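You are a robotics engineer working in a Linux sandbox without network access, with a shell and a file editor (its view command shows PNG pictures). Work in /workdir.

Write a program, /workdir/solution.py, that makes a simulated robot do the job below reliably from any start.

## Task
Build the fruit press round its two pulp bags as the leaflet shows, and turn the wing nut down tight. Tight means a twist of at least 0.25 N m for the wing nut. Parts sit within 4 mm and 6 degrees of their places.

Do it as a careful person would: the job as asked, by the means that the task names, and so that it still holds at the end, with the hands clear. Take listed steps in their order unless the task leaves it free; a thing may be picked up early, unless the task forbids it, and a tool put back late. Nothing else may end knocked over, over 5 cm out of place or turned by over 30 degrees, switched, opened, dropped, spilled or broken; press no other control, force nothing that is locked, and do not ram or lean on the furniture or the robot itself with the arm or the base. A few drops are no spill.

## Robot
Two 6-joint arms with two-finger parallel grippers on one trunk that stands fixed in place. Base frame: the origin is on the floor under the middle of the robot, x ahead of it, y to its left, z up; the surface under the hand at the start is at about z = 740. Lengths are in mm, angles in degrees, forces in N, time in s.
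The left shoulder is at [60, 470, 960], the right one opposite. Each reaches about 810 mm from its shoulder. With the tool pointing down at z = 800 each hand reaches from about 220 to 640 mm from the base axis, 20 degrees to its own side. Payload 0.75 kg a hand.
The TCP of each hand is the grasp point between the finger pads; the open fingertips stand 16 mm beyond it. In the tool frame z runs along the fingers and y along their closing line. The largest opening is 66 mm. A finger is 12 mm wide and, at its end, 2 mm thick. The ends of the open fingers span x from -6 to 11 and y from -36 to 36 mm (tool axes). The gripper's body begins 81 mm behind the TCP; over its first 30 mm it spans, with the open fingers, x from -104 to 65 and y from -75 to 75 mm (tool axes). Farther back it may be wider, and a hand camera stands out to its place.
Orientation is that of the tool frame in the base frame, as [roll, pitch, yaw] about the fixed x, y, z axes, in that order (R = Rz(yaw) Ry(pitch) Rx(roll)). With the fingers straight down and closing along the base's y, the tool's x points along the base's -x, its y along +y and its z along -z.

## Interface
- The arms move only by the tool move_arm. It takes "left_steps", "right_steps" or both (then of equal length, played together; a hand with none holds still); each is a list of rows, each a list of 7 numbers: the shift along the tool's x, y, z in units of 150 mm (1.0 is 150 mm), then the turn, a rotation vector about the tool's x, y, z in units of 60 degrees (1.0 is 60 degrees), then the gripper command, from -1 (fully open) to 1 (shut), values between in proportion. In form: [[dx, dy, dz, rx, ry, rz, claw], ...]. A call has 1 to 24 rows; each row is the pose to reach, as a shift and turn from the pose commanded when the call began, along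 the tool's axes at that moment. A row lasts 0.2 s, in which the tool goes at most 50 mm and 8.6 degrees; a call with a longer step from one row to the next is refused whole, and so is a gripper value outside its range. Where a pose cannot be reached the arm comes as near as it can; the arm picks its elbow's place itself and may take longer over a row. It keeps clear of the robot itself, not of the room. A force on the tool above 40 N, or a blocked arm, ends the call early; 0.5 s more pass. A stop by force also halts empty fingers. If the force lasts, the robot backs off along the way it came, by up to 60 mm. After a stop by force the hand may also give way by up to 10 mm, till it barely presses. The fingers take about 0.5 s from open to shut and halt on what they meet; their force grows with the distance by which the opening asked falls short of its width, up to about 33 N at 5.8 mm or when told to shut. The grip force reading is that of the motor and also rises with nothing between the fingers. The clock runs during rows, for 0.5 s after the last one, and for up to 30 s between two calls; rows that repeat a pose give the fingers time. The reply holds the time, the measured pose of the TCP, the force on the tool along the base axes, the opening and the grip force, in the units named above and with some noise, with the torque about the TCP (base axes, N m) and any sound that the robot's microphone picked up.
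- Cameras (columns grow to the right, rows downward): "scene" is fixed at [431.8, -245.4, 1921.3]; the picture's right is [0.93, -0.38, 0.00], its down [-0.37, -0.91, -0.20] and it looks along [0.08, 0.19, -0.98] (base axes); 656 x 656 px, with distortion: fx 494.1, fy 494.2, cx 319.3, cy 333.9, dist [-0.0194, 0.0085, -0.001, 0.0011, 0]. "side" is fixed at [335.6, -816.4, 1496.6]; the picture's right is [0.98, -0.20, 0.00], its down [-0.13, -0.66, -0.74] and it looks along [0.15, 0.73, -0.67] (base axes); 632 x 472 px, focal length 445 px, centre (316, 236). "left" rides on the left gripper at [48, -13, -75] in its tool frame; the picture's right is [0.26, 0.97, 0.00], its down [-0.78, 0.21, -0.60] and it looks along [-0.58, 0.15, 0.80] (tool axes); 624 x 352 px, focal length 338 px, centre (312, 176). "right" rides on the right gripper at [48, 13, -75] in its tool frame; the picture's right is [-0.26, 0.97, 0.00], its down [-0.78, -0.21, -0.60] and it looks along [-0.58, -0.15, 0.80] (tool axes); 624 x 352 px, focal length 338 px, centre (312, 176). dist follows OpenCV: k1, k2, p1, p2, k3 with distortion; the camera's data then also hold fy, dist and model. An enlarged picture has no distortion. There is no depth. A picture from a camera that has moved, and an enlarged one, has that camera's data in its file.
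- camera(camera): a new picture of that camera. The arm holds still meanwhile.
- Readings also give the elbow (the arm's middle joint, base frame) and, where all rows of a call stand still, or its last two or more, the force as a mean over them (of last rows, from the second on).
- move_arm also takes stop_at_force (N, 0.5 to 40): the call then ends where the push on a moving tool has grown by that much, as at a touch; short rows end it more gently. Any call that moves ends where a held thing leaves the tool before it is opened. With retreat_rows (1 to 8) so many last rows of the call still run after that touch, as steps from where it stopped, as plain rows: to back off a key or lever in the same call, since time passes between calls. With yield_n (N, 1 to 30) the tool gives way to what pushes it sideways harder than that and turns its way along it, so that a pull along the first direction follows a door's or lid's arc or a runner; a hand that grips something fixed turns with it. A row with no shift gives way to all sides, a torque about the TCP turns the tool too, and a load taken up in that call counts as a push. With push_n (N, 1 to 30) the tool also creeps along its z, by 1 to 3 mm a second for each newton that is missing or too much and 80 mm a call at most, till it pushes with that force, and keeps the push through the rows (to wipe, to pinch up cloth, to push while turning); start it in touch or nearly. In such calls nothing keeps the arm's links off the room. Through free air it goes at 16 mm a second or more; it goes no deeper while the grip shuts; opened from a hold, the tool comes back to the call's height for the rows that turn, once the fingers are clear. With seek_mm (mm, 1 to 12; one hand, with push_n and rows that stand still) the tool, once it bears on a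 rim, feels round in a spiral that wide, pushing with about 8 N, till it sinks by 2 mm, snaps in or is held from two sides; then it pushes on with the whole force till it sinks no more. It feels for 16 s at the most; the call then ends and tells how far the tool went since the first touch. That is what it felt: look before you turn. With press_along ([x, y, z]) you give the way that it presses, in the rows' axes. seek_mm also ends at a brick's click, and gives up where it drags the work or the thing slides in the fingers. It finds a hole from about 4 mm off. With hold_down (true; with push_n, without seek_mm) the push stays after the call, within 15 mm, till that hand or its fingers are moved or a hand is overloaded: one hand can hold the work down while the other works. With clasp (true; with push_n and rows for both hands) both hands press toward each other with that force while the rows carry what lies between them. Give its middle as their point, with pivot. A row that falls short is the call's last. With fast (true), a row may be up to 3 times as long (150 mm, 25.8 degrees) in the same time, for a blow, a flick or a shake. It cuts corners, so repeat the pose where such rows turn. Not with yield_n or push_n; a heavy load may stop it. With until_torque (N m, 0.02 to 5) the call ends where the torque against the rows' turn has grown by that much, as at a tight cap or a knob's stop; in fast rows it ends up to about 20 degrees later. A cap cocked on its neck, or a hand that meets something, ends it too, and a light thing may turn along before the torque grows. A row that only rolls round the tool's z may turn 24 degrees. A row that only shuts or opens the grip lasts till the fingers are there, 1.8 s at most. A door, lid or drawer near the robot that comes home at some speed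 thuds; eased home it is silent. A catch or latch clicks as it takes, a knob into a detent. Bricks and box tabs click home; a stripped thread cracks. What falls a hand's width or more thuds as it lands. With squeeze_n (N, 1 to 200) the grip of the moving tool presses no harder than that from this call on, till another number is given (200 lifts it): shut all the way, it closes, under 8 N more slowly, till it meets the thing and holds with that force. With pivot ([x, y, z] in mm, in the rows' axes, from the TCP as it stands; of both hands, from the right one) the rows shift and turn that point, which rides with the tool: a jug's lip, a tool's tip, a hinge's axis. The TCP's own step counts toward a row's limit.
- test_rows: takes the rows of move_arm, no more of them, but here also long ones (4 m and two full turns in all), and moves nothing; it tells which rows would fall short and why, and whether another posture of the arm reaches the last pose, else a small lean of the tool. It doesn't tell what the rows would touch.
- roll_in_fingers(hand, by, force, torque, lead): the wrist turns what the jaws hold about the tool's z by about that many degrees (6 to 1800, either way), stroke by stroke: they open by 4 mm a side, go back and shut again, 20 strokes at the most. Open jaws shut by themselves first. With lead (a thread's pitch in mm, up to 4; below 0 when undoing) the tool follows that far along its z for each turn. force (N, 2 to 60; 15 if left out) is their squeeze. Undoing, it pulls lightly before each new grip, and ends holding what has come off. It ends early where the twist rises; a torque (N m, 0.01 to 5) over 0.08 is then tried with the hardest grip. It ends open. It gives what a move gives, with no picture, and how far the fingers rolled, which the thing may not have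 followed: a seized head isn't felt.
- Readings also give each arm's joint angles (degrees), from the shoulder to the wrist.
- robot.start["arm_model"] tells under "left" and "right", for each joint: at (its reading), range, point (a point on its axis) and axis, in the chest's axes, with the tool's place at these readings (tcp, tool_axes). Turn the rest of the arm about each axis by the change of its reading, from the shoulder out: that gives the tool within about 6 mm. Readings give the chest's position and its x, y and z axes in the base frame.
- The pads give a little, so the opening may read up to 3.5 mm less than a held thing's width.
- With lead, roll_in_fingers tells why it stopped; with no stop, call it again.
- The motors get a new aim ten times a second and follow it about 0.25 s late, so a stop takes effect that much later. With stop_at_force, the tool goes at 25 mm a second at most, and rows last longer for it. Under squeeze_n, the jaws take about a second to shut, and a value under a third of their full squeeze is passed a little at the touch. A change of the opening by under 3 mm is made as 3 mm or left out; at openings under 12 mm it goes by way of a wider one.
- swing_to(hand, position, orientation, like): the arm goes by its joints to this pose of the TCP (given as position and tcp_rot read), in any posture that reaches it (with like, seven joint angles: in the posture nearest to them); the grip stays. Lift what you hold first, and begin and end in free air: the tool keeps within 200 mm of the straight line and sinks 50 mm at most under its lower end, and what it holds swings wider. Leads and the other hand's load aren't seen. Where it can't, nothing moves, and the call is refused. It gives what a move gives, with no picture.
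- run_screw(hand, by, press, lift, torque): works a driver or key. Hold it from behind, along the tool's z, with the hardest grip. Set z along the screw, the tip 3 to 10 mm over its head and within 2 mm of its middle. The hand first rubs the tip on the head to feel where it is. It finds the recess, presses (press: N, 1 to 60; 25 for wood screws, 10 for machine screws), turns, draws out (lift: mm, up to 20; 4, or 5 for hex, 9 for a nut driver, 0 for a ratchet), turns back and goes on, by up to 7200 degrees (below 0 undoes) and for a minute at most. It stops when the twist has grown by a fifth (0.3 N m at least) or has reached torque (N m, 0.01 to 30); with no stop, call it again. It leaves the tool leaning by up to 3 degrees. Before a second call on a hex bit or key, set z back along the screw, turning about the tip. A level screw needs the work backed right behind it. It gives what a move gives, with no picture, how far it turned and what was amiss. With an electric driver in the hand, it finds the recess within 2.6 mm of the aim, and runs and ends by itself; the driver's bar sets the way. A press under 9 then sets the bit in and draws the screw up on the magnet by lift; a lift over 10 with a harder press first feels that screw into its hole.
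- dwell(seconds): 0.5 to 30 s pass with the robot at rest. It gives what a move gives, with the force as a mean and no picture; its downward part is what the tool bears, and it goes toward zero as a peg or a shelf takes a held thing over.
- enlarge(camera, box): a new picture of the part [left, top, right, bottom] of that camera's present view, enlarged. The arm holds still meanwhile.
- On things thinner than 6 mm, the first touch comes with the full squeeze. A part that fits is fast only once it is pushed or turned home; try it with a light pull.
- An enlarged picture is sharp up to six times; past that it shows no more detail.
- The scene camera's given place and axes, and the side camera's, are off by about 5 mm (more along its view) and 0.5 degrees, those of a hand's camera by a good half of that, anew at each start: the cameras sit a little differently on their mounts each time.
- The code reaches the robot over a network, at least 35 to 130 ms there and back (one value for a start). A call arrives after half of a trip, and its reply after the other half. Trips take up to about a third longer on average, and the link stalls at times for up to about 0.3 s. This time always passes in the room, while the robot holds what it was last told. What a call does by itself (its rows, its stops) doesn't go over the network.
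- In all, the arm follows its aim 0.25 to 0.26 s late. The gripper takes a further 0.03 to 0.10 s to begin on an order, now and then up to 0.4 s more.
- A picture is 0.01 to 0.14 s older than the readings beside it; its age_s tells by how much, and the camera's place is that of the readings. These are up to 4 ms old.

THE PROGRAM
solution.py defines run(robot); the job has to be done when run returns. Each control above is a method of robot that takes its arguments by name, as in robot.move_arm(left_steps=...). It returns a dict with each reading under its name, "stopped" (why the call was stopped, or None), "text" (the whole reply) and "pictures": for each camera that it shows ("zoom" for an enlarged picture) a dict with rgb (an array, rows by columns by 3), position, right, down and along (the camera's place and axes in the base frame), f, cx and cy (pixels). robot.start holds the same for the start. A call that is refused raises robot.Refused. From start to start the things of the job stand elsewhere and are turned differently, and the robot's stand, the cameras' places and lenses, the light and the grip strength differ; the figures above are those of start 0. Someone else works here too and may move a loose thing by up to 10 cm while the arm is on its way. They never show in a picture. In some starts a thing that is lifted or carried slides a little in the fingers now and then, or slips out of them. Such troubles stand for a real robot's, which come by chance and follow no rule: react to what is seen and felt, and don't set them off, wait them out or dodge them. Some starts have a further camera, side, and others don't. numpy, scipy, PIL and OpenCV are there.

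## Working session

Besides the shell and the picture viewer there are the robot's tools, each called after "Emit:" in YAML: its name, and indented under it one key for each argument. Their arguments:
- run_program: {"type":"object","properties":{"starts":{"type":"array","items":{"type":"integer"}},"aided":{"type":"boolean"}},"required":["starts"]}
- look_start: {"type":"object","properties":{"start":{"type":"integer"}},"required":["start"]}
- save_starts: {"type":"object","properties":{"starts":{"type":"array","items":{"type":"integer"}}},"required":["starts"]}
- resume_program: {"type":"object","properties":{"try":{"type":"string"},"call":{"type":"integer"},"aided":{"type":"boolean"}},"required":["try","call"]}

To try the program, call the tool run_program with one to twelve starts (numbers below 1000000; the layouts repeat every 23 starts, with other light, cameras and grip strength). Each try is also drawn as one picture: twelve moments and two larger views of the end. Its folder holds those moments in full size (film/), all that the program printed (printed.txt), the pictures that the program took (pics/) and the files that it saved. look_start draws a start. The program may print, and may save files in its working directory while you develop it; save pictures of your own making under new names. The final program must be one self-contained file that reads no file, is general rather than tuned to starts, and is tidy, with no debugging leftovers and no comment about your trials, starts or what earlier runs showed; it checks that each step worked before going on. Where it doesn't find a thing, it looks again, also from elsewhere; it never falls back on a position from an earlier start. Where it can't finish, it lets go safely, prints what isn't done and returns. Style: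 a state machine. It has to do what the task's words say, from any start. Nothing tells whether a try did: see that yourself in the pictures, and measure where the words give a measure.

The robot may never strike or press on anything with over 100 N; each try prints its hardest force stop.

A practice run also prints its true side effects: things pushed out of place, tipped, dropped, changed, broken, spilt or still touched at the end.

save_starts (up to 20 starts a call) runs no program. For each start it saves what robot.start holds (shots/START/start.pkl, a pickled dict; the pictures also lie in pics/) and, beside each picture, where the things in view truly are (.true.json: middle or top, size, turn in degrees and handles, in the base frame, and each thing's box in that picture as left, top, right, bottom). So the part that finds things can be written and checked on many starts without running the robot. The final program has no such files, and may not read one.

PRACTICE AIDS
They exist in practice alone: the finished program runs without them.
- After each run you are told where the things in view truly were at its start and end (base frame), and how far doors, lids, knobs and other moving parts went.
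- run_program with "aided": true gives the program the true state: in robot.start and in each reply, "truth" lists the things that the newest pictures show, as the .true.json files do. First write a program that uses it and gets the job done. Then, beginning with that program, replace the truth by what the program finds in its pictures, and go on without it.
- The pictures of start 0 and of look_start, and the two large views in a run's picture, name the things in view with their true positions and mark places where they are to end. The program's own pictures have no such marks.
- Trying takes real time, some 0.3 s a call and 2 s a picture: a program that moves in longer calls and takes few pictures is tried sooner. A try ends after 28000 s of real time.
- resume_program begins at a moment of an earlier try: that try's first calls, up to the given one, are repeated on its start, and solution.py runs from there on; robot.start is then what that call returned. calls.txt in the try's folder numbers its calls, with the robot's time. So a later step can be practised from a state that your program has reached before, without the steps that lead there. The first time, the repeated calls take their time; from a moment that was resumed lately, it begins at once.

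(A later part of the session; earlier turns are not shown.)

```bash
cd /workdir && cat src/75_nut.py src/80_machine.py; cat devlog.py; cat tmp/m_exp.py
```

```text
# ---------------------------------------------------------------- turning the wing nut

CRANK_RADIUS, CRANK_HEIGHT = 36.0, 11.5
# The height of the nut's middle at the end of the thread, and how much thread one stroke of cranking may need.
SEAT, STROKE = 976.35, 1.45
# The twist asked for (N m), with a margin over what counts as tight.
TIGHT = 0.4


def look_at_nut(cell, turned):
    """Measures the nut, which should have gone clockwise by an angle; gives the angle that it went."""
    nut = cell.built[-1]
    before = inv(cell.press) @ nut.pose
    nut.pose = nut.pose @ turn(Z, -turned)
    views = cell.press_views()
    seen = cell.measure(nut, views, shift(nut.middle), (0.7, 0.7, 1.2, 0.5, 0.5, 8), (1, 1, 2, 0.5, 0.5, 45),
                        bodies(cell.built[:-1]))
    if seen.quality < CLEAR_FIT:
        raise Trouble("the nut does not show clearly")
    nut.pose = seen.pose
    went = azimuth(before[:, 0]) - azimuth((inv(cell.press) @ nut.pose)[:, 0])
    return turned + (went - turned + 90) % 180 - 90


def inward(azimuths, pitch, flip):
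    """Tool orientations that point at the spindle from some azimuths, pitched down."""
    return turn(Z, azimuths) @ turn(Y, -90 - pitch) @ turn(Z, flip)


def crank_path(arm, nut, pitch, flip, swing):
    """Tool poses by which the shut fingers push a wing from the arm's side of the spindle to the far side,
    swinging round with it by up to an angle; gives them with the angle that the nut turns."""
    home, end = azimuth(arm.shoulder - nut.middle), -110 - 0.8 * swing
    wing = (azimuth(nut.pose[:, 0]) - home - end - 25) % 180 + end + 25
    angles = np.append(np.linspace(wing + 38, end, 12), end + 18)
    tips = nut.middle + CRANK_RADIUS * heading(home + angles) + CRANK_HEIGHT * Z
    tools = shift(tips) @ inward(home + np.interp(angles, (end, end + 205), (-swing, 30)), pitch, flip) @ shift(-PAD - Z)
    return np.array([shift(38 * Z) @ tools[0], *tools, shift(38 * Z) @ tools[-1]]), wing - end + 15


def longest_stroke(arm, middle, style):
    return crank_path(arm, Part(NUT, shift(middle) @ turn(Z, azimuth(arm.shoulder - middle) + 94 - 0.8 * style[2])), *style)[0]


def plan_cranking(cell):
    """The arm and style for cranking, with the readings at the end of a stroke."""
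    styles = list(itertools.product((0, 10, 20, 30), (0, 180), (50, 35, 20)))
    options, middle = [], cell.built[-1].middle - 14 * Z
    for arm in cell.arms:
        paths = np.array([longest_stroke(arm, middle, style)[::-1] for style in styles])
        scores, q = appraise(arm, paths, 0.0, cell.obstacles(cell.built[-1]))
        options += [(scores[i] + styles[i][2] / 15, arm, styles[i], q[i]) for i in ranked(scores, 6)]
    if not options:
        raise Trouble("no hand can crank the nut")
    return max(options, key=lambda option: option[0])[1:]


def thread_left(cell):
    """How far the nut can still go down."""
    plate, nut = cell.built[-2:]
    return nut.middle[2] - max(SEAT, plate.middle[2] + 19.5)


def watch_nut(cell, arm, sweep, at):
    """Brings the other arm's camera to the nut, out of the way of an arm's postures sweep; at is the
    posture in which the arm will be for the pictures."""
    cell.watch(cell.other(arm), cell.built[-1].edges.points[::3], bodies(cell.built[:-1]) + arm.solids(at),
               Solids.union(arm.solids(q) for q in sweep))


def crank_nut(cell):
    """Spins the nut down with a fingertip, half a turn a stroke, as long as it follows freely."""
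    arm, style, q = plan_cranking(cell)
    nut = cell.built[-1]
    sweep = arm.follow(longest_stroke(arm, nut.middle, style)[::-2], q)
    arm.set_jaws(0)
    cell.travel(arm, sweep[0], sweep)
    watch_nut(cell, arm, sweep, sweep[0])
    look_at_nut(cell, 0)
    for _ in range(16):
        if thread_left(cell) <= STROKE:
            break
        path, angle = crank_path(arm, nut, *style)
        arm.glide(path[0], pace=25, spin=7)
        arm.glide(*path[1:], spin=7, free=False)
        if look_at_nut(cell, angle) < max(angle - 45, 10):
            break


def plan_twisting(cell, most):
    """The best arm and tool poses to grip the nut's hub and twist it by up to an angle, with the way in."""
    nut, options = cell.built[-1], []
    styles = list(itertools.product((0, 180), (0, 12, -12), (0, 10, 20, 35, 50), (0, 180), (0, 4)))
    grasps = np.array([shift(height * Z) @ inward(side + askew, pitch, flip) @ shift(-PAD)
                       for side, askew, pitch, flip, height in styles])
    for arm, angle in itertools.product(cell.arms, np.geomspace(most, 12, 8)):
        tools = nut.pose @ turn(Z, np.linspace(0, -angle, 7)) @ grasps[:, None]
        scores, q = appraise(arm, tools, 44.0, cell.obstacles(nut))
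        scores -= 0.1 * np.abs(styles)[:, 1]
        options += [(scores[i] + angle / 8, arm, tools[i], q[i], angle) for i in ranked(scores, 2)]
    for _, arm, tools, q, angle in sorted(options, key=lambda option: -option[0]):
        way = way_out(arm, tools[0], q, 44.0, cell.obstacles(), [Z])
        if way:
            return arm, inv(nut.pose) @ tools[0], way, angle
    raise Trouble("no hand can grip the nut")


def twist_nut(cell, most):
    """Grips the nut's hub and twists it, by up to an angle or till it is tight.
    Gives the angles that the hand and the nut went, and whether the torque ended the twist."""
    arm, grasp, way, angle = plan_twisting(cell, most)
    nut, turns = cell.built[-1], turn(Z, -np.linspace(0, angle, int(angle / 6) + 2))
    arm.set_jaws(44)
    sweep = [*arm.follow(nut.pose @ turns[::3] @ grasp, way.q[0]), *way.q]
    cell.travel(arm, way.q[-1], sweep)
    watch_nut(cell, arm, sweep, way.q[1])
    arm.glide(shift(way.shifts[0]) @ nut.pose @ grasp)
    look_at_nut(cell, 0)
    start = shift(nut.middle) @ turn(Z, azimuth(nut.pose[:, 0]))
    arm.glide(start @ grasp, pace=10)
    arm.settle(start @ grasp, PAD, 1.2)
    arm.set_jaws(0)
    if abs(arm.opening - 34) > 6:
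        raise Trouble("the hand did not get hold of the nut")
    gripped, resisted = arm.tool, False
    try:
        arm.glide(*(start @ turns[1:] @ inv(start) @ gripped), spin=2.1, free=False, until_torque=TIGHT)
    except Stopped as stop:
        resisted = "torque" in str(stop)
    turned = -twist(arm.tool @ inv(gripped))[5]
    arm.set_jaws(44)
    back_off(cell, arm, [Z])
    return turned, look_at_nut(cell, turned), resisted


# ---------------------------------------------------------------- the state machine

class State(enum.Enum):
    (START, SURVEY, CHOOSE, NUDGE, PICK, CARRY, HAND_OVER, PUT, LAY_DOWN, CHECK, CRANK, TIGHTEN, RECOVER, FINISH,
     END) = range(15)


class Builder:
    """Works through the leaflet. Each state is a method that returns the next state."""
    # How many setbacks it takes for one part, and in all, before it gives up.
    PATIENCE, ENDURANCE = 12, 45

    def __init__(self, robot):
        self.cell, self.jobs, self.tight = Cell(robot), list(LEAFLET), False
        self.plan = self.values = self.placed = self.spot = None
        self.surveys = self.passes = self.twists = self.mishaps = self.misses = self.setbacks = self.all_setbacks = 0
        self.failures = []

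    @property
    def job(self):
        return self.jobs[0].at(self.cell.press)

    @property
    def holder(self):
        return next((arm for arm in self.cell.arms if arm.load), None)

    def run(self, state=State.START):
        while state is not State.END:
            try:
                state = getattr(self, state.name.lower())()
            except (Trouble, self.cell.robot.Refused, ArithmeticError, LookupError, ValueError, cv2.error) as trouble:
                print(f"{state.name}: {trouble}")
                state = self.set_back(State.RECOVER)

    def set_back(self, state):
        """Counts a setback; gives the state, or FINISH if there have been too many."""
        self.setbacks, self.all_setbacks = self.setbacks + 1, self.all_setbacks + 1
        return state if self.setbacks < self.PATIENCE and self.all_setbacks < self.ENDURANCE else State.FINISH

    def start(self):
        self.cell.find_press()
        return State.SURVEY

    def survey(self):
        """Looks round the spot where something went otherwise than planned, or else all over the bench."""
        spot, self.spot = self.spot, None
        self.surveys += 1
        self.cell.survey(30 * heading(137 * self.surveys) * (self.surveys > 1), spot)
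        return State.CHOOSE

    def rate_grasps(self):
        self.values = {arm: self.job.values(arm, self.cell.obstacles()) for arm in self.cell.arms}

    def choose(self):
        """Plans to take a part for the next place, or to slide one to where it can be taken.
        One that lies on the press goes first."""
        cell, job = self.cell, self.job
        parts = [part for part in cell.loose if part.kind is job.kind]
        if not parts:
            raise Trouble(f"no {job.kind.name} is in view")
        self.rate_grasps()
        on_press = [part for part in parts if np.hypot(*part.middle[:2]) < 100 and part.middle[2] > 800]
        for some in filter(None, (on_press, parts)):
            task = cell.arms, some, job, self.values, cell.obstacles, self.failures
            self.plan = (self.misses % 3 == 2 and plan_nudging(*task)) or plan_taking(*task) or plan_nudging(*task)
            if self.plan:
                return State.NUDGE if isinstance(self.plan, Nudge) else State.PICK
        raise Trouble(f"no {job.kind.name} can be taken")

    def attempt(self, skill):
        """Carries out the plan for a loose part; if that fails, the part has to be found anew."""
        part, tool = self.plan.part, self.plan.tool
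        self.spot = part.middle
        try:
            skill(self.cell, self.plan)
        except Trouble:
            self.failures.append(tool)
            self.misses, part.quality = self.misses + 1, 0.0
            raise

    def nudge(self):
        self.attempt(slide)
        self.misses, self.spot = 0, self.plan.part.middle
        return self.set_back(State.SURVEY)

    def pick(self):
        self.passes = self.mishaps = 0
        self.attempt(pick)
        return State.LAY_DOWN if self.plan.taker is self.plan.arm else State.CARRY

    def carry(self):
        arm, other, obstacles = self.holder, self.cell.other(self.holder), self.cell.obstacles()
        self.placed = self.spot = None
        if self.mishaps >= 3:
            return State.LAY_DOWN
        self.plan = plan_putting(arm, arm.load, arm.width, self.job, obstacles)
        poor = not self.passes and self.plan and self.plan.score < self.values[other].max() - PASSING - 2
        if poor or (not self.plan and self.passes < 3):
            passing = plan_passing(arm, arm.load, arm.width, other, self.values[other], obstacles)
            if passing:
                self.plan = passing
                return State.HAND_OVER
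        return State.PUT if self.plan else State.LAY_DOWN

    def hand_over(self):
        hand_over(self.cell, self.holder, *self.plan)
        self.passes += 1
        return State.CARRY

    def put(self):
        self.placed = Part(self.job.kind, self.plan.goal)
        put(self.cell, self.holder, self.job, self.plan, self.placed)
        return State.CHECK

    def lay_down(self):
        self.spot = lay_down(self.cell, self.holder).middle
        return self.set_back(State.SURVEY)

    def check(self):
        seen, sits = inspect(self.cell, self.placed)
        self.placed = None
        if seen.quality < CLEAR_FIT:
            raise Trouble(f"the {seen.kind.name} is not in its place")
        if not sits:
            print(f"CHECK: the {seen.kind.name} does not sit right")
            self.cell.loose.append(seen)
            return self.set_back(State.CHOOSE)
        self.cell.built.append(seen)
        self.jobs.pop(0)
        self.setbacks = self.misses = 0
        return State.CHOOSE if self.jobs else State.CRANK

    def crank(self):
        if thread_left(self.cell) > STROKE:
            crank_nut(self.cell)
        return State.TIGHTEN

    def tighten(self):
        """The nut is tight when, at the end of its thread, it stands still against a full twist."""
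        turned, went, resisted = twist_nut(self.cell, 100)
        self.twists += 1
        if went > 8 and self.twists < 40:
            return State.CRANK
        self.tight = went <= 8 and (resisted or turned > went + 15) and thread_left(self.cell) < 1
        return State.FINISH if self.tight else self.set_back(State.CRANK)

    def recover(self):
        """Frees the hands, and finds out what they hold."""
        cell = self.cell
        self.mishaps += 1
        reply = cell.robot.dwell(seconds=0.5)
        for arm in cell.arms:
            arm.read(reply)
            if arm.opening < 4:
                arm.hold(None)
        for arm in sorted(cell.arms, key=lambda arm: arm.load is not None):
            other = cell.other(arm)
            near = other.solids() + bodies(filter(None, (other.load and other.held, not self.holder and self.placed)))
            if not arm.load and arm.claw == 1 and arm.opening > 4:
                arm.set_jaws(arm.opening + 2 * STAND_OFF)
            if arm.room(arm.q, cell.obstacles() + GROUND + near) < 15:
                back_off(cell, arm, [Z] if arm.load else backward(arm.tool), near)
        if self.holder:
            look_in_hand(cell, self.holder)
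            return State.CARRY
        if not self.jobs:
            self.jobs, self.placed = LEAFLET[-1:], cell.built.pop()
        if self.setbacks % 4 == 3:
            self.spot = None
        return State.START if cell.scene is None else State.CHECK if self.placed else State.SURVEY

    def finish(self):
        """Lets go, clears the hands, and tells what is left to do."""
        steps = [functools.partial(lay_down, self.cell, self.holder)] * (self.holder is not None)
        for step in steps + [functools.partial(self.cell.park, arm) for arm in self.cell.arms]:
            try:
                step()
            except (Trouble, self.cell.robot.Refused) as trouble:
                print(f"FINISH: {trouble}")
        left = [f"fit the {job.kind.name}" for job in self.jobs] + ["tighten the wing nut"] * (not self.tight)
        print("Not done: " + ", ".join(left) if left else "The press is built and the wing nut is tight.")
        return State.END


def run(robot):
    Builder(robot).run()


# ======================================================================== development only
import pickle, time, os, traceback, sys
np.set_printoptions(precision=1, suppress=True, linewidth=250)
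class D: move={}; cap=1e9; log=None; pics=0; time=0; calls=0; servo=[]; n=0; fits=[]; robot=None; states={}; real={}
def LOG(*a):
    if D.log is None: D.log=open('log.txt','w',buffering=1)
    print(f'{D.time:.0f}s c{D.calls} u{time.process_time():.0f}',*a,file=D.log)
class Spy:
    def __init__(s,r): s.r=r; s.start=r.start; s.Refused=r.Refused
    def __getattr__(s,name):
        f=getattr(s.r,name)
        def g(**k):
            if D.time>D.cap: raise Enough()
            t0=time.time()
            try: r=f(**k)
            except s.Refused as e: LOG('REFUSED',name,e); raise
            if name=='swing_to': LOG('  swing_to',np.round(k['like']),r[k['hand']+'_joint angles'])
            D.calls+=1; D.real[name]=D.real.get(name,0)+time.time()-t0; D.time=r.get('time',D.time); D.reply=r
            if name in('camera','enlarge'):
                D.pics+=1
                for p in r['pictures'].values(): p['index']=D.pics
            else: D.move=r
            if r.get('stopped'): LOG('STOPPED',name,r['stopped'],[(r.get(h+'_moment'),r.get(h+'_contact_force')) for h in HANDS])
            return r
        return g
def wrap(owner,name,after=None,before=None):
    f=owner[name] if isinstance(owner,dict) else getattr(owner,name)
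    def g(*a,**k):
        b=before(*a,**k) if before else None
        r=f(*a,**k)
        if after: after(r,b,*a,**k)
        return r
    if isinstance(owner,dict): owner[name]=g
    else: setattr(owner,name,g)
_of=View.of.__func__
def _of2(cls,picture,*a,**k):
    v=_of(cls,picture,*a,**k); v.index=picture.get('index'); return v
View.of=classmethod(_of2)
def tile(view,part,guess,cover,size=300):
    d=np.linalg.norm(part.middle-view.eye); radius=np.linalg.norm(part.kind.corners,axis=1).max()+18
    k=max(size/(2*radius*view.focal/d),size/view.size[0]); c=np.clip(view.project(part.middle),np.minimum(size/2/k,view.size/2),np.maximum(view.size-size/2/k,view.size/2))
    M=np.array([[k,0,size/2-k*c[0]],[0,k,size/2-k*c[1]]])
    im=cv2.warpAffine((255*(np.clip(view.image[...,::-1]-12,0,255)/255)**.75).astype(np.uint8),M,(size,size))
    e=part.kind.edges.at(part.pose); L=D.cell.built[0].edges
    for e,col,cv in ((e,(0,255,0),cover+part.kind.core.at(part.pose)),(L,(255,128,0),cover.grown(-1)+part.solids)):
        e=e[view.shown(e,cv)]
        for a,b in zip(view.project(e.points-.4*e.halves),view.project(e.points+.4*e.halves)):
            cv2.line(im,tuple(((M@[*a,1])*16).astype(int).tolist()),tuple(((M@[*b,1])*16).astype(int).tolist()),col,1,cv2.LINE_AA,4)
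    cv2.putText(im,f'{D.n}/{getattr(view,"index","")} q{part.quality:.2f}',(3,14),0,.45,(255,255,255),1)
    return im
def _measured(r,b,cell,part,views,frame,sigmas,wide,cover,others=()):
    D.cell=cell; D.n+=1; who=sys._getframe(2).f_code.co_name
    LOG(f'  fit{D.n} {who} {part.kind.name} q{r.quality:.2f} views',[getattr(v,'index',None) for v in views],'d',twist(inv(frame)@r.pose@inv(part.pose)@frame),'at',r.middle)
    os.makedirs('fits',exist_ok=True)
    if views: cv2.imwrite(f'fits/{D.n:03d}.jpg',np.hstack([tile(v,r,part,cover) for v in views]),[1,88])
    D.fits.append(dict(n=D.n,who=who,kind=part.kind.name,guess=part.pose,pose=r.pose,q=r.quality,frame=frame,sigmas=sigmas,wide=wide,cover=(cover.planes.astype(np.float32),cover.corners.astype(np.float32)) if who!='close_in' else None,built=[(p.kind.name,p.pose) for p in cell.built],
        views=[dict(index=getattr(v,'index',None),T=v.T,doubt=v.doubt,q=getattr(v,'q',None),opening=getattr(v,'opening',None),cover=(v.cover.planes.astype(np.float32),v.cover.corners.astype(np.float32))) for v in views],arms=[(a.q,a.opening,a.tool) for a in cell.arms]))
wrap(Cell,'measure',_measured)
_refine=locate_camera
def _located(r,T0,view,*a):
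    LOG(f'    cam {getattr(view,"index","top")}',*((f'q{r.quality:.2f} n{r.count}',r.d[:3],r.d[3:].round(2).tolist()) if r else ['none']))
wrap(globals(),'locate_camera',_located)
def _zoomed(r,T0,cell,*a):
    if np.abs(T0-cell.press).max()>1e-6: LOG('    PRESS MOVED to',twist(cell.press)[[0,1,5]])
wrap(Cell,'press_zoom',_zoomed,lambda cell,*a:cell.press.copy())
_solve=Fit.solve
def _solve2(f,*a,**k):
    r=_solve(f,*a,**k)
    if f.edges is BASE.edges: LOG(f'    pan q{f.quality:.2f} n{f.count}',f.d[[0,1,5]])
    return r
Fit.solve=_solve2
def _glided(r,q0,arm,*tools,**k):
    want=arm.joints(tools[-1],arm.q); aim=joints_near(arm.hand,arm.q,arm.aim)
    D.servo.append(dict(hand=arm.hand,q0=q0,want=want,aim=aim,q=arm.q,weight=arm.slack.weight,kind=arm.load and arm.load.kind.name,free=k.get('free',True),legs=len(tools),time=D.time,state=arm.slack.state.copy(),force=D.move[arm.hand+'_contact_force'],op='glide'))
    foot=PAD if not arm.load else apply(arm.load.pose,arm.load.kind.corners)[np.argsort(apply(arm.held.pose,arm.load.kind.corners)[:,2])[:len(arm.load.kind.corners)//2]].mean(0)
    LOG(f'  glide {arm.hand[0]}{"" if k.get("free",True) else "*"} {np.linalg.norm(arm.tool[:3,3]-arm.calibration.tool(q0)[:3,3]):.0f}mm miss',arm.miss(tools[-1],foot),'F',np.round(D.move[arm.hand+'_contact_force']),*(['M',D.move[arm.hand+'_moment']] if 'until_torque' in k else []),f'open {arm.opening}')
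wrap(Arm,'glide',_glided,lambda arm,*a,**k:arm.q.copy())
def _swung(r,q0,arm,*stops):
    q=stops[-1]
    D.servo.append(dict(hand=arm.hand,q0=q0,want=q,aim=joints_near(arm.hand,arm.q,arm.aim),q=arm.q,weight=arm.slack.weight,kind=arm.load and arm.load.kind.name,free=True,time=D.time,op='swing'))
    LOG(f'  swing {arm.hand[0]}',q.round().astype(int),len(stops),'err',arm.q-q)
wrap(Arm,'swing',_swung,lambda arm,*a:arm.q.copy())
wrap(Arm,'set_jaws',lambda r,b,arm,o,*a,**k:LOG(f'  jaws {arm.hand[0]} {o:.0f} -> {arm.opening} force',D.move.get(arm.hand+'_finger_force')))
def _surveyed(r,b,cell,*a):
    LOG('survey',' '.join(f'{p.kind.name[:3]}{p.middle.round().astype(int).tolist()}q{p.quality*100:.0f}'.replace(', ',',') for p in cell.loose))
    for a in cell.arms: LOG('cal',a.hand,a.calibration.values[6:12],a.calibration.values[16:])
wrap(Cell,'survey',_surveyed)
def _finder(r,b,f,top,views,parts):
    D.finder=f
wrap(Finder,'__init__',_finder)
def _top(r,b,cell,*a):
    f=D.finder; im=(255*(np.clip(f.top.image[...,::-1]-12,0,255)/255)**.8).astype(np.uint8)
    for p in f.parts:
        e=p.kind.edges.at(p.pose); e=e[f.top.shown(e,p.kind.core.at(p.pose))]
        cv2.polylines(im,f.top.project(e.points[:,None]+e.halves[:,None]*[[.5],[-.5]]).round().astype(np.int32),False,(0,255,0),1)
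    cv2.imwrite(f'survey{D.pics}.jpg',cv2.rotate(im,cv2.ROTATE_90_COUNTERCLOCKWISE))
    pickle.dump(dict(scene=cell.scene,pics=D.pics,built=[(p.kind.name,p.pose) for p in cell.built],loose=[(p.kind.name,p.pose,p.quality) for p in cell.loose],views=[dict(index=v.index,T=v.T,doubt=v.doubt,cover=(v.cover.planes,v.cover.corners)) for v in f.views[1:]]),open(f'survey{D.pics}.pkl','wb')); D.finder=None
wrap(Cell,'survey',_top)
wrap(globals(),'look_at_nut',lambda r,b,cell,t:LOG(f'NUT asked {t:.0f} went {r:.0f} z {cell.built[-1].middle[2]:.2f} yaw {azimuth(cell.built[-1].pose[:,0]):.0f} gap {thread_left(cell):.2f}'))
wrap(globals(),'plan_twisting',lambda r,b,*a:LOG('TWIST',r[0].hand,'dir',r[1][:3,2],'x',r[1][:3,0],'q',r[2].q[0].round(),'angle',r[3]))
wrap(globals(),'plan_cranking',lambda r,b,*a:LOG('CRANK',r[0].hand,r[1],r[2].round()))
wrap(globals(),'twist_nut',lambda r,b,*a:LOG('TWISTED hand %.0f nut %.0f resisted %s'%r))
class Enough(BaseException): pass
def describe(p):
    if isinstance(p,tuple): return 'pass '+describe(p[1])
    if isinstance(p,Nudge): return f'nudge {p.part.kind.name}{p.part.middle.round()} {p.arm.hand} tip{apply(p.tool,FINGERTIP[None])[0].round()} dir{p.tool[:3,2].round(2).tolist()} bearing{p.bearing.round()} stroke{p.stroke.round()} to{p.outcome[:3,3].round()} score {p.score:.1f}'
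    if isinstance(p,Taking): return f'take {p.part.kind.name}{p.part.middle.round()} {p.arm.hand} w{p.width:.0f} pad{apply(p.grasp,PAD[None])[0].round()} dir{p.tool[:3,2].round(2).tolist()} q{p.q.round()} way{p.way.shifts[1].round()} then {p.taker and p.taker.hand} score {p.score:.1f} skew {np.linalg.norm(twist(inv(p.grasp)@p.approach)[3:]):.0f}'
    if isinstance(p,Putting): return f'put {p.goal[:3,3].round()} drop {p.drop} q{p.way_in.q[0].round()} in{p.way_in.shifts.round().tolist()} back{p.way_back.shifts[1].round()} score {p.score:.1f}'
    return str(p)
def snapshot(b):
    c=b.cell; P=lambda ps:[(p.kind.name,p.pose,p.quality) for p in ps]
    return dict(calls=D.calls,left=len(b.jobs),loose=P(c.loose),built=P(c.built),scene=c.scene,close_up=c.close_up,whole={k:(v[:,:,:0] if k=='rgb' else v) for k,v in c.robot.start['pictures']['scene'].items()},
        arms=[dict(aim=a.aim,q=a.q,claw=a.claw,opening=a.opening,width=a.width,cal=dict(a.calibration.__dict__),slack={k:np.copy(v) for k,v in a.slack.__dict__.items() if k!='hand'},load=a.load and P([a.load])[0]) for a in c.arms])
for _s in State:
    if _s is not State.END:
        def _before(b,_s=_s):
            D.cell=b.cell; LOG(_s.name,b.jobs and b.job.kind.name,describe(b.plan) if _s.name in('PICK','HAND_OVER','PUT','NUDGE') else '')
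            if b.cell.scene is not None: D.states[D.calls,_s.name]=snapshot(b)
        def _state(b,f=getattr(Builder,_s.name.lower()),before=_before):
            before(b)
            try: return f(b)
            except Trouble: raise
            except Exception: LOG(traceback.format_exc()); raise
        setattr(Builder,_s.name.lower(),_state)
_print=print
def print(*a,**k):
    _print(*a,**k)
    if 'file' not in k: LOG('PRINT',*a)
def main(builder): builder.run()
def resume_from(robot): return None
def run(robot):
    try:
        spy=Spy(robot); src=resume_from(robot)
        if src:
            folder,call=src[:2]; folder='/workdir/runs/'+folder; D.time=robot.start.get('time',0)
            spy.start=pickle.load(open(folder+'/start.pkl' if os.path.exists(folder+'/start.pkl') else '/workdir/shots/%s/start.pkl'%folder.split('start')[1],'rb'))
        pickle.dump({k:v for k,v in spy.start.items() if k!='truth'},open('start.pkl','wb'))
        b=Builder(spy)
        if src:
            S=pickle.load(open(folder+'/states.pkl','rb')); key=[k for k in S if k[0]==call][-1]; restore(b,S[key]); b.jobs=b.jobs[len(b.jobs)-S[key]['left']:]; D.calls=call; D.state=State[key[1]]; b.jobs and b.rate_grasps()
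        main(b)
    except Enough: _print('cut off'); LOG('cut off')
    except Exception: LOG(traceback.format_exc()); _print(traceback.format_exc()[-600:])
    finally:
        pickle.dump(dict(servo=D.servo,fits=D.fits),open('data.pkl','wb')); pickle.dump(D.states,open('states.pkl','wb'))
        _print(f'time {D.time:.0f} calls {D.calls} pics {D.pics} cpu {time.process_time():.0f}'); LOG({k:round(v) for k,v in D.real.items()})
KIND={k.name:k for k in KINDS+(BASE,)}
def restore(b,s):
    c=b.cell; P=lambda ps:[Part(KIND[n],np.array(T),q) for n,T,q in ps]
    c.loose,c.built,c.scene=P(s['loose']),P(s['built']),s['scene']; c.close_up=s['close_up']; c.stands=RACK_SOLID+FURNITURE+TRUNK.at(s['arms'][0]['cal']['base'])
    for a,t in zip(c.arms,s['arms']):
        a.aim,a.q,a.claw,a.opening,a.width=t['aim'],t['q'],t['claw'],t['opening'],t['width']; a.calibration.__dict__.update(t['cal']); a.slack.__dict__.update(t['slack']); a.slack.weight=float(a.slack.weight)
        a.load=t['load'] and P([t['load']])[0]
def main(b):
    try: s=which(b.cell.robot)
    except Exception: s=None
    LOG('start',s); L=LEAFLET; D.cap=1500
    b.jobs={25:L[-1:],29:L[12:],30:L[12:],39:L[12:]}.get(s,L[:])
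    if s in (25,29,30,39):
        tighten=b.tighten
        def stepped():
            glide=Arm.glide
            def g(arm,*tools,**k):
                if 'until_torque' not in k: return glide(arm,*tools,**k)
                c=b.cell.built[-1].middle; T0=arm.tool
                for a in [0,0.01,*np.arange(1.5,28,1.5)]:
                    glide(arm,shift(c)@turn(Z,-a)@shift(-c)@T0,free=False)
                    F=np.array(D.move[arm.hand+'_contact_force']); M=np.array(D.move[arm.hand+'_moment']); R=arm.calibration.base[:3,:3]
                    LOG(f'STEP {a:.1f} hand {-twist(arm.tool@inv(T0))[5]:.1f} Mz {M[2]:.2f} about nut {M[2]+np.cross(arm.tool[:3,3]-c,R@F)[2]/1000:.2f} F',F)
            Arm.glide=g
            try: twist_nut(b.cell,40)
            finally: Arm.glide=glide
        def t():
            if s==25 and not b.twists: stepped()
            st=tighten()
            if st is State.FINISH and s in (25,29): stepped(); stepped()
            return st
        b.tighten=t
    b.run()
```

```bash
cd /workdir && cat tmp/h1.py; cat lg; cat st; ls runs | tail -15; grep -n "NUT\|TWIST\|CRANK\|TIGHTEN\|STOPPED\|PRESS MOVED\|PRINT\| M \[" runs/019_start34/log.txt | tail -60 | cut -c1-220
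```

```text
from rs import *
for run,start,ns in ((19,37,(111,119,138)),(19,35,None),(19,34,None),(19,50,None)):
    fits=pickle.load(open(f'/workdir/runs/{run:03d}_start{start}/data.pkl','rb'))['fits']
    ns=ns or [[f['n'] for f in fits if f['kind']=='hoop' and f['who']=='measure_load'][0]]
    for n in ns:
        f,views,built=fit_of(run,start,n); hoop=Part(HOOP,f['pose']); out=[]
        for p in built[2:12]:
            cover=RACK_SOLID+bodies([b for b in built if b is not p])+hoop.solids
            fit=Fit(STAVE.edges,p.pose,views,shift(p.middle),spread([1.5,1.5,.5,1.5,1.5,2]),cover,STAVE.core).solve((4,3,2),count=240)
            c=apply(inv(built[0].pose)@fit.pose,STAVE.corners); top=c[c[:,2]>880]; c0=apply(inv(built[0].pose)@p.pose,STAVE.corners); t0=c0[c0[:,2]>880]
            out.append(f'{azimuth(p.middle):.0f}:{np.hypot(*top[:,:2].T).max():.1f}({np.hypot(*t0[:,:2].T).max():.1f})q{fit.quality:.2f}')
        print(start,n,' '.join(out))
ims=[picture(19,37,i)['rgb'][...,::-1] for i in (286,277)]
cv2.imwrite('/workdir/tmp/a.png',np.hstack([cv2.resize(ims[0],None,fx=2,fy=2,interpolation=cv2.INTER_CUBIC)[:,200:1100],cv2.resize(ims[1],(704,704))]))
#!/bin/bash
# lg run start from to : compact log
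awk -v a=${3:-0} -v b=${4:-99999} '{c=substr($2,2)+0; if(c>=a&&c<=b) print}' /workdir/runs/$(printf %03d $1)_start$2/log.txt | sed -E 's/ u[0-9]+ +/ /; s/\[ +/[/g; s/ +/ /g; s/\. / /g; s/\.\]/]/g; s/, /,/g' | cut -c1-${W:-230}
#!/bin/bash
# st run start [from to]: states and troubles only
./lg $1 $2 ${3:-0} ${4:-99999} | grep -E "^[0-9]+s c[0-9]+ (PICK|NUDGE|HAND_OVER|PUT|LAY_DOWN|PRINT|SURVEY|STOPPED|REFUSED|CRANK |TWIST )" | sed -E 's/ (stave|bag|hoop|board|block|plate|nut|sleeve) (take|put|pass take|nudge)//; s/ way\[[^]]*\]//; s/ in\[\[.*score/ score/; s/; the commanded.*//; s/move_arm stopped in //' | cut -c1-${W:-150}
018_start26
018_start36
018_start6
019_start24
019_start25
019_start29
019_start30
019_start34
019_start35
019_start37
019_start38
019_start39
019_start46
019_start49
019_start50
1078:1127s c941 u115 CRANK right (10, 180, 50) [ 62.  44.  60.  95. -59. -81.]
1090:1149s c952 u116 NUT asked 0 went -0 z 987.37 yaw -150 gap 10.51
1097:1156s c957 u117 NUT asked 151 went 142 z 986.62 yaw 68 gap 9.76
1104:1167s c963 u117 NUT asked 189 went 182 z 985.77 yaw -114 gap 8.91
1111:1178s c969 u118 NUT asked 186 went 179 z 984.79 yaw 67 gap 7.93
1118:1189s c975 u118 NUT asked 187 went 181 z 984.32 yaw -115 gap 7.46
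1125:1200s c981 u119 NUT asked 186 went 179 z 982.93 yaw 66 gap 6.07
1132:1210s c987 u119 NUT asked 187 went 181 z 982.01 yaw -115 gap 5.15
1139:1221s c993 u119 NUT asked 186 went 181 z 981.17 yaw 64 gap 4.31
1146:1232s c999 u120 NUT asked 184 went 179 z 980.42 yaw -116 gap 3.56
1153:1242s c1005 u120 NUT asked 185 went 179 z 979.85 yaw 66 gap 3.00
1160:1253s c1011 u121 NUT asked 186 went 180 z 978.95 yaw -115 gap 2.09
1167:1264s c1017 u121 NUT asked 186 went 178 z 977.90 yaw 67 gap 1.04
1168:1264s c1017 u121 TIGHTEN [] 
1169:1264s c1017 u122 TWIST right dir [ 1.   0.2 -0.2] x [-0.2 -0.  -1. ] q [ 30.  37.  82. -77. -50.  59.] angle 100.0
1180:1277s c1026 u122 NUT asked 0 went -0 z 977.38 yaw 67 gap 0.52
1185:1296s c1033 u122   glide r* 15mm miss [ 0.2  0.6 -0.4] F [ -4. -10.   0.] M [0.0, 0.04, 0.3] open 32.0
1192:1300s c1038 u123 NUT asked 99 went 87 z 977.12 yaw -20 gap 0.27
1193:1300s c1038 u123 TWISTED hand 99 nut 87 resisted False
1194:1300s c1038 u123 CRANK [] 
1195:1300s c1038 u123 TIGHTEN [] 
1196:1300s c1038 u123 TWIST left dir [ 0.8  0.  -0.6] x [-0.6 -0.  -0.8] q [ 55.  39.  61. -48.  41.  61.] angle 73.8676807815119
1209:1325s c1050 u123 NUT asked 0 went 0 z 977.04 yaw -20 gap 0.18
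1212:1339s c1054 u123   glide l* 7mm miss [0.6 0.4 0.5] F [-14.   9.   0.] M [-0.12, -0.2, 0.22] open 32.0
1219:1342s c1059 u124 NUT asked 74 went 74 z 976.43 yaw -94 gap -0.43
1220:1342s c1059 u124 TWISTED hand 74 nut 74 resisted False
1221:1342s c1059 u124 CRANK [] 
1222:1342s c1059 u124 TIGHTEN [] 
1223:1342s c1059 u124 TWIST right dir [-0.6  0.  -0.8] x [ 0.8 -0.  -0.6] q [ 35.  45.  44.  34.  68. -59.] angle 73.8676807815119
1235:1363s c1070 u125 NUT asked 0 went 0 z 976.37 yaw -94 gap -0.49
1240:1382s c1076 u125   glide r* 5mm miss [-0.8  0.7 -0.5] F [-7. -9. -0.] M [0.14, 0.03, 0.21] open 32.0
1247:1385s c1081 u125 NUT asked 73 went 73 z 976.16 yaw -166 gap -0.69
1248:1385s c1081 u125 TWISTED hand 73 nut 73 resisted False
1249:1385s c1081 u125 CRANK [] 
1250:1385s c1081 u125 TIGHTEN [] 
1251:1385s c1081 u125 TWIST left dir [-1.   0.2 -0.2] x [ 0.2 -0.  -1. ] q [ 63.  51.  55.  91. -61. -76.] angle 73.8676807815119
1264:1407s c1093 u126 NUT asked 0 went 0 z 975.95 yaw -167 gap -0.91
1267:1425s c1097 u126   glide l* 6mm miss [-4.7 -4.1  0. ] F [-10.   5.   3.] M [0.28, -0.12, 1.09] open 45.5
1274:1428s c1102 u127 NUT asked 74 went 45 z 975.71 yaw 148 gap -1.15
1275:1428s c1102 u127 TWISTED hand 74 nut 45 resisted False
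1276:1428s c1102 u127 CRANK [] 
1277:1428s c1102 u127 TIGHTEN [] 
1278:1428s c1102 u127 TWIST left dir [-0.8 -0.2 -0.6] x [ 0.6  0.1 -0.8] q [ 55.  39.  61. -49.  42.  62.] angle 73.8676807815119
1280:1430s c1103 u127 STOPPED move_arm stopped in row 3 (left hand): the force on the tool passed its limit at 40 N (the readings are from after the stop); the commanded pose is now the measured one [([0.09, -0.06, 0.26]
1281:1430s c1103 u127 PRINT TIGHTEN: the left arm stopped: stopped in row 3 (left hand): the force on the tool passed its limit at 40 N (the readings are from after the stop); the commanded pose is now the measured one
1283:1433s c1105 u127 STOPPED move_arm stopped in row 7 (left hand): the arm was blocked; the commanded pose is now the measured one [([0.28, -0.17, 0.73], [-2.9, 1.7, -0.4]), ([0.04, -0.02, 0.02], [1.4, 0.5, 0.7])]
1284:1433s c1105 u127 PRINT RECOVER: the left arm stopped: stopped in row 7 (left hand): the arm was blocked; the commanded pose is now the measured one
1286:1436s c1107 u127 STOPPED move_arm stopped in row 7 (left hand): the arm was blocked; the commanded pose is now the measured one [([-0.01, -0.19, 0.29], [-0.2, -0.2, -0.1]), ([0.01, 0.01, 0.04], [0.3, -0.1, 0.4])]
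1287:1436s c1107 u127 PRINT RECOVER: the left arm stopped: stopped in row 7 (left hand): the arm was blocked; the commanded pose is now the measured one
1289:1439s c1109 u127 STOPPED move_arm stopped in row 4 (left hand): the held thing left the tool; the commanded pose is now the measured one [([0.04, -0.05, 0.02], [0.2, -0.2, 0.5]), ([-0.02, -0.03, 0.0], [0.1, 0.5, -0.
1290:1439s c1109 u127 PRINT RECOVER: the left arm stopped: stopped in row 4 (left hand): the held thing left the tool; the commanded pose is now the measured one
1295:1442s c1112 u127     PRESS MOVED to [-2.4 -0.2 -3.1]
1299:1442s c1114 u127 CRANK [] 
1300:1442s c1114 u127 TIGHTEN [] 
1301:1442s c1114 u128 TWIST left dir [-1.  -0.2 -0.2] x [ 0.2  0.  -1. ] q [ 57.  38.  82.  64. -35. -53.] angle 73.8676807815119
1312:1453s c1121 u128 NUT asked 0 went -0 z 975.81 yaw 145 gap -1.05
1319:1466s c1128 u129 STOPPED move_arm stopped in row 20 (left hand): the torque grew by the amount asked; the commanded pose is now the measured one [([-0.06, -0.05, -0.02], [-2.0, 2.4, 0.7]), ([-0.03, -0.03, 0.01], [5.
1325:1469s c1132 u129 NUT asked 34 went 0 z 975.65 yaw 145 gap -1.21
1326:1469s c1132 u129 TWISTED hand 34 nut 0 resisted True
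1331:1481s c1136 u129 PRINT The press is built and the wing nut is tight.
```

```bash
cd /workdir && cat src/30_vision.py | sed -n 1,260p
```

```text
# ---------------------------------------------------------------- pictures

MIX = np.array([[0.33, 0.34, 0.33], [1.2, -1.2, 0], [0, 0.7, -0.7]], np.float32)


def shades(colours):
    """Log brightness, redness and yellowness; a change of light or colour cast only shifts them."""
    return np.log(colours) @ MIX.T


def edginess(slope):
    return slope ** 2 / (slope ** 2 + 0.03 ** 2)


def camera_pose(picture):
    u, _, v = np.linalg.svd(np.column_stack([picture[k] for k in ("right", "down", "along")]))
    return pose(u @ v, picture["position"])


class View:
    """A picture with its camera's pose in the world, that pose's covariance, and the robot's bodies that cover it."""
    BINS = 8

    def __init__(self, image, T, focal, centre, cover=Solids()):
        self.image, self.T, self.focal, self.cover = image, T, focal, cover
        self.doubt = np.zeros((6, 6))
        self.centre = np.asarray(centre, float)
        self.size = np.array(image.shape[1::-1])
        self.maps = {}

    @classmethod
    def of(cls, picture, T, cover=Solids()):
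        image = cv2.GaussianBlur(picture["rgb"].astype(np.float32), (0, 0), 0.7) + 12
        return cls(image, T, picture["f"], (picture["cx"] - 0.5, picture["cy"] - 0.5), cover)

    @classmethod
    def overhead(cls, views, xs, ys, scale=1.3):
        """Pictures taken from one spot, joined into one that looks straight down on a part of the bench."""
        T = pose(np.diag([1, -1, -1]), views[0].eye)
        size = (int((xs[1] - xs[0]) * scale), int((ys[1] - ys[0]) * scale))
        focal = scale * (T[2, 3] - MAT)
        centre = (scale * (T[0, 3] - xs[0]), scale * (ys[1] - T[1, 3]))
        joined = cls(np.zeros((size[1], size[0], 3), np.float32), T, focal, centre, views[0].cover)
        filled = np.zeros(size[::-1], bool)
        for view in views:
            H = joined.lens @ T[:3, :3].T @ view.T[:3, :3] @ np.linalg.inv(view.lens)
            image = cv2.warpPerspective(view.image, H, size, borderMode=cv2.BORDER_REPLICATE)
            inside = np.pad(np.ones(view.size[::-1] - 6, np.uint8), 3)
            inside = cv2.warpPerspective(inside, H, size, flags=cv2.INTER_NEAREST) > 0
            shared = inside & filled
            if shared.sum() > 500:
                image *= np.median((joined.image[shared] / image[shared])[::7], axis=0)
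            joined.image[inside & ~filled] = image[inside & ~filled]
            filled |= inside
        joined.image[~filled] = joined.image[filled][::50].mean(0)
        return joined

    @property
    def eye(self):
        return self.T[:3, 3]

    @property
    def lens(self):
        return np.array([[self.focal, 0, self.centre[0]], [0, self.focal, self.centre[1]], [0, 0, 1]])

    def project(self, points):
        local = (points - self.eye) @ self.T[:3, :3]
        return self.focal * local[..., :2] / np.maximum(local[..., 2:], 1e-3) + self.centre

    def on_level(self, pixels, height):
        """The points at a height that the pixels show."""
        rays = np.concatenate([(pixels - self.centre) / self.focal, np.ones(pixels.shape[:-1] + (1,))], -1)
        rays = rays @ self.T[:3, :3].T
        return self.eye + rays * ((height - self.eye[2]) / rays[..., 2])[..., None]

    def inside(self, pixels, border=3):
        return ((pixels > border) & (pixels < self.size - 1 - border)).all(-1)

    def sees(self, point, cover=Solids()):
        return self.inside(self.project(point)) and not (self.cover + cover).hide(point[None], self.eye)[0]

    def wood(self):
        """The redness and yellowness of the bench's wood in this picture."""
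        tints = shades(self.image[::8, ::8]).reshape(-1, 3)[:, 1:]
        return np.median(tints[tints[:, 1] > np.percentile(tints[:, 1], 60)], axis=0)

    def shown(self, edges, cover=Solids()):
        """Which of the edges (world frame) are in the picture and not hidden."""
        good = edges.facing(self.eye) & self.inside(self.project(edges.points))
        good[good] = ~(self.cover + cover).hide(edges.points[good], self.eye)
        return good

    def colours(self, points):
        pixels = np.clip(self.project(points).round().astype(int), 0, self.size - 1)
        return shades(self.image[pixels[..., 1], pixels[..., 0]])

    def edge_map(self, level):
        """Edge strength for each direction, shrunk by 2 ** level and widened by one of its cells."""
        if not self.maps:
            image = cv2.transform(cv2.log(self.image), MIX)
            gx, gy = (cv2.Sobel(image, -1, i, 1 - i, scale=1 / 8) for i in (1, 0))
            xx, xy, yy = (cv2.GaussianBlur(cv2.transform(m, np.ones((1, 3), np.float32)), (0, 0), 0.8)
                          for m in (gx * gx, gx * gy, gy * gy))
            slope = np.sqrt(cv2.magnitude(xx - yy, 2 * xy))
            across = cv2.phase(xx - yy, 2 * xy) / 2
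            v, u = np.indices(slope.shape, np.float32)
            du, dv = np.cos(across), np.sin(across)
            crest = (slope > 0.008) & (slope >= np.maximum(cv2.remap(slope, u + du, v + dv, cv2.INTER_LINEAR),
                                                           cv2.remap(slope, u - du, v - dv, cv2.INTER_LINEAR)))
            off = np.abs((across[crest][:, None] * self.BINS / np.pi - np.arange(self.BINS)) % self.BINS
                         - self.BINS / 2)
            thin = np.zeros(slope.shape + (self.BINS,), np.uint8)
            thin[crest] = 255 * edginess(slope[crest])[:, None] * np.clip(2.4 - 2 * off, 0, 1)
            self.maps["thin"] = thin
        if level not in self.maps:
            cell = 2 ** level
            pooled = cv2.dilate(self.maps["thin"], np.ones((cell, cell)), anchor=(0, 0))[::cell, ::cell]
            wide = cv2.dilate(pooled, np.ones((3, 3)))
            soft = cv2.addWeighted(wide, 0.75, cv2.blur(wide, (3, 3)), 0.25, 0)
            self.maps[level] = cv2.addWeighted(soft, 1.0, cv2.blur(wide, (11, 11)), -0.5, 0)
        return self.maps[level]

    def trace(self, edges, poses, own_side):
        """Column, row and direction of each stretch at each pose, and whether it shows."""
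        P = (self.lens @ (inv(self.T) @ poses)[:, :3]).astype(np.float32)
        u, v, w = (P[:, :, :3] @ edges.points.T.astype(np.float32) + P[:, :, 3:]).swapaxes(0, 1)
        du, dv, dw = (P[:, :, :3] @ edges.halves.T.astype(np.float32)).swapaxes(0, 1)
        w = np.maximum(w, 1e-3)
        u, v = u / w, v / w
        way = np.rint(np.arctan2(dv - v * dw, du - u * dw) * (self.BINS / np.pi)).astype(int) % self.BINS
        facing = edges.facing(apply(inv(poses), self.eye[None])[:, 0]) if own_side else np.ones(u.shape, bool)
        return u, v, way, facing

    def rate(self, edges, poses, slack, own_side=False):
        """Summed edge strength and number of stretches for each pose of the edges, to within slack mm."""
        depth = np.linalg.norm(apply(poses[0], edges.points).mean(0) - self.eye)
        level = int(np.clip(round(np.log2(slack * self.focal / depth / 1.5)), 0, 4))
        u, v, way, good = self.trace(edges, poses, own_side)
        good &= (u > 0) & (v > 0) & (u < self.size[0] - 1) & (v < self.size[1] - 1)
        u, v = ((c * good + 0.5).astype(int) >> level for c in (u, v))
        return (self.edge_map(level)[v, u, way] * good).sum(1) / 255, good.sum(1)

    def without(self, mask):
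        """This view with the edges under a mask all but wiped from its edge maps."""
        self.edge_map(2)
        view = copy.copy(self)
        view.maps = {"thin": self.maps["thin"] >> 2 * mask[..., None]}
        return view

    def scan(self, edges, poses, most, level=2, tile=48):
        """Slides the edges, in each of the poses, over this overhead view; gives the best matches."""
        cell, pad, height = 2 ** level, 160 >> level, poses[0, 2, 3]
        table = self.edge_map(level)
        rows, columns = table.shape[:2]
        places = self.on_level((np.mgrid[:columns, :rows].T + 0.5) * cell - 0.5, height)
        planes = np.pad(np.moveaxis(table, 2, 0), ((0, 1), (pad, pad + tile), (pad, pad + tile)))
        windows = np.lib.stride_tricks.sliding_window_view(np.ascontiguousarray(planes), (tile, tile), (1, 2))
        best, which = np.zeros((2, rows + tile, columns + tile), np.float32)
        for row, column in itertools.product(range(0, rows, tile), range(0, columns, tile)):
            middle = np.minimum([row + tile // 2, column + tile // 2], [rows - 1, columns - 1])
            u, v, way, good = self.trace(edges, shift(places[tuple(middle)] * [1, 1, 0]) @ poses, True)
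            pick = np.argsort(~good, axis=1, kind="stable")[:, :good.sum(1).max()]
            u, v, way, good = (np.take_along_axis(a, pick, 1) for a in (u, v, way, good))
            u, v = ((c + 0.5).astype(int) >> level for c in (u, v))
            total = windows[np.where(good, way, self.BINS), v - middle[0] + row + pad,
                            u - middle[1] + column + pad].sum(1, dtype=np.uint16)
            score = total / (255 * good.sum(1) + 500).astype(np.float32)[:, None, None]
            best[row:row + tile, column:column + tile] = score.max(0)
            which[row:row + tile, column:column + tile] = score.argmax(0)
        smooth = cv2.GaussianBlur(best[:rows, :columns], (0, 0), 0.7)
        v, u = np.nonzero((smooth == cv2.dilate(smooth, np.ones((5, 5)))) & (smooth > 0.12))
        order = np.argsort(-smooth[v, u])[:most]
        v, u = v[order], u[order]
        return shift(places[v, u] * [1, 1, 0]) @ poses[which[v, u].astype(int)]

    def probe(self, edges, slack):
        """For each stretch (world frame): its normal in the picture, the offset in pixels of the likeliest
        edge along that normal, and how clear that edge is."""
        middle = self.project(edges.points)
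        half = self.project(edges.points + edges.halves) - middle
        normal = unit(half[:, ::-1] * [1, -1])
        slack = np.maximum(slack * self.focal / np.linalg.norm(edges.points - self.eye, axis=1), 1.0)[:, None]
        reach = int(min(2.2 * slack.max(), 30)) + 2
        steps = np.arange(-reach, reach + 1.0)
        grid = (middle[:, None, None] + np.linspace(-0.7, 0.7, 4)[:, None, None] * half[:, None, None]
                + steps[:, None] * normal[:, None, None]).astype(np.float32).reshape(len(middle), -1, 2)
        strip = cv2.remap(self.image, grid, None, cv2.INTER_LINEAR, borderMode=cv2.BORDER_REPLICATE)
        strip = strip.reshape(len(middle), 4, -1, 3).sum(1)
        change = (strip[:, 2:] - strip[:, :-2]) / strip.mean(1, keepdims=True) @ MIX.T
        slope = np.sqrt(np.einsum("ijk,ijk->ij", change, change)) / 2
        low, mid, high = slope[:, :-2], slope[:, 1:-1], slope[:, 2:]
        offset = steps[2:-2] + np.clip((high - low) / (4 * mid - 2 * low - 2 * high + 1e-9), -0.5, 0.5)
        clear = edginess(mid) * ((mid >= low) & (mid >= high))
        best = np.arange(len(middle)), (clear * mid ** 0.25 * np.exp(-0.5 * (offset / slack) ** 2)).argmax(1)
        return normal, offset[best], clear[best] * np.exp(-0.5 * (offset[best] / slack[:, 0]) ** 2)


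class Fit:
    """Moves a set of edges until they lie on the edges in some views.

    The pose is frame @ motion(d) @ inv(frame) @ start, where d has the given covariance beforehand.
    """

    def __init__(self, edges, start, views, frame, covariance, cover=Solids(), body=Solids()):
        self.edges, self.views, self.frame, self.covariance = edges, views, frame, covariance
        self.cover, self.body = cover, body
        self.local = inv(frame) @ start
        self.prior = np.linalg.inv(covariance)
        self.d, self.information = np.zeros(6), np.zeros((6, 6))
        self.support = self.count = 0.0

    @property
    def pose(self):
        return self.frame @ motion(self.d) @ self.local

    @property
    def quality(self):
        return self.support / (self.count + 2)

    @property
    def merit(self):
        return self.support - 0.25 * self.count - 0.3 * self.d @ self.prior @ self.d

    @property
    def doubt(self):
        """The covariance of d that is left after the fit."""
        return np.linalg.inv(self.information + self.prior)

    def seen(self, least=3):
        T = self.pose
        placed, cover = self.edges.at(T), self.cover + self.body.at(T)
        pairs = [(view, self.edges[view.shown(placed, cover)]) for view in self.views]
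        return [(view, edges) for view, edges in pairs if len(edges) >= least]

    def search(self, slacks, count=600, keep=4):
        """Random trials that close in on the best poses; gives a few distinct values of d."""
        random = np.random.default_rng(0)
        root = np.linalg.cholesky(self.covariance)
        seen = [(view, edges[::1 + len(edges) // 160]) for view, edges in self.seen()]
        total = sum(len(edges) for _, edges in seen) + 1
        trials = np.vstack([np.linalg.solve(root, self.d), random.normal(size=(3 * count, 6))])
        for slack, scatter in zip(slacks, (0.4, 0.25, 0.15, 0.08, 0.05)):
            poses = self.frame @ motion(trials @ root.T) @ self.local
            score = sum((view.rate(edges, poses, slack)[0] / total for view, edges in seen),
                        -0.003 * (trials ** 2).sum(1))
            elite = trials[np.argsort(-score)[:24]]
            trials = np.vstack([elite, np.repeat(elite, count // 24, 0)])
            trials[24:] += scatter * random.normal(size=trials[24:].shape) * (random.random(trials[24:].shape) < 0.6)
        places = apply(self.frame @ motion(elite @ root.T) @ self.local, self.edges.points[::7])
        chosen = []
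        for i, place in enumerate(places):
            if all(np.abs(place - places[j]).max() > 2 * slacks[-1] for j in chosen):
                chosen.append(i)
        return elite[chosen[:keep]] @ root.T

    def linearise(self, view, edges, d, slack):
        """The normal equations for one view, with its summed edge strength."""
```

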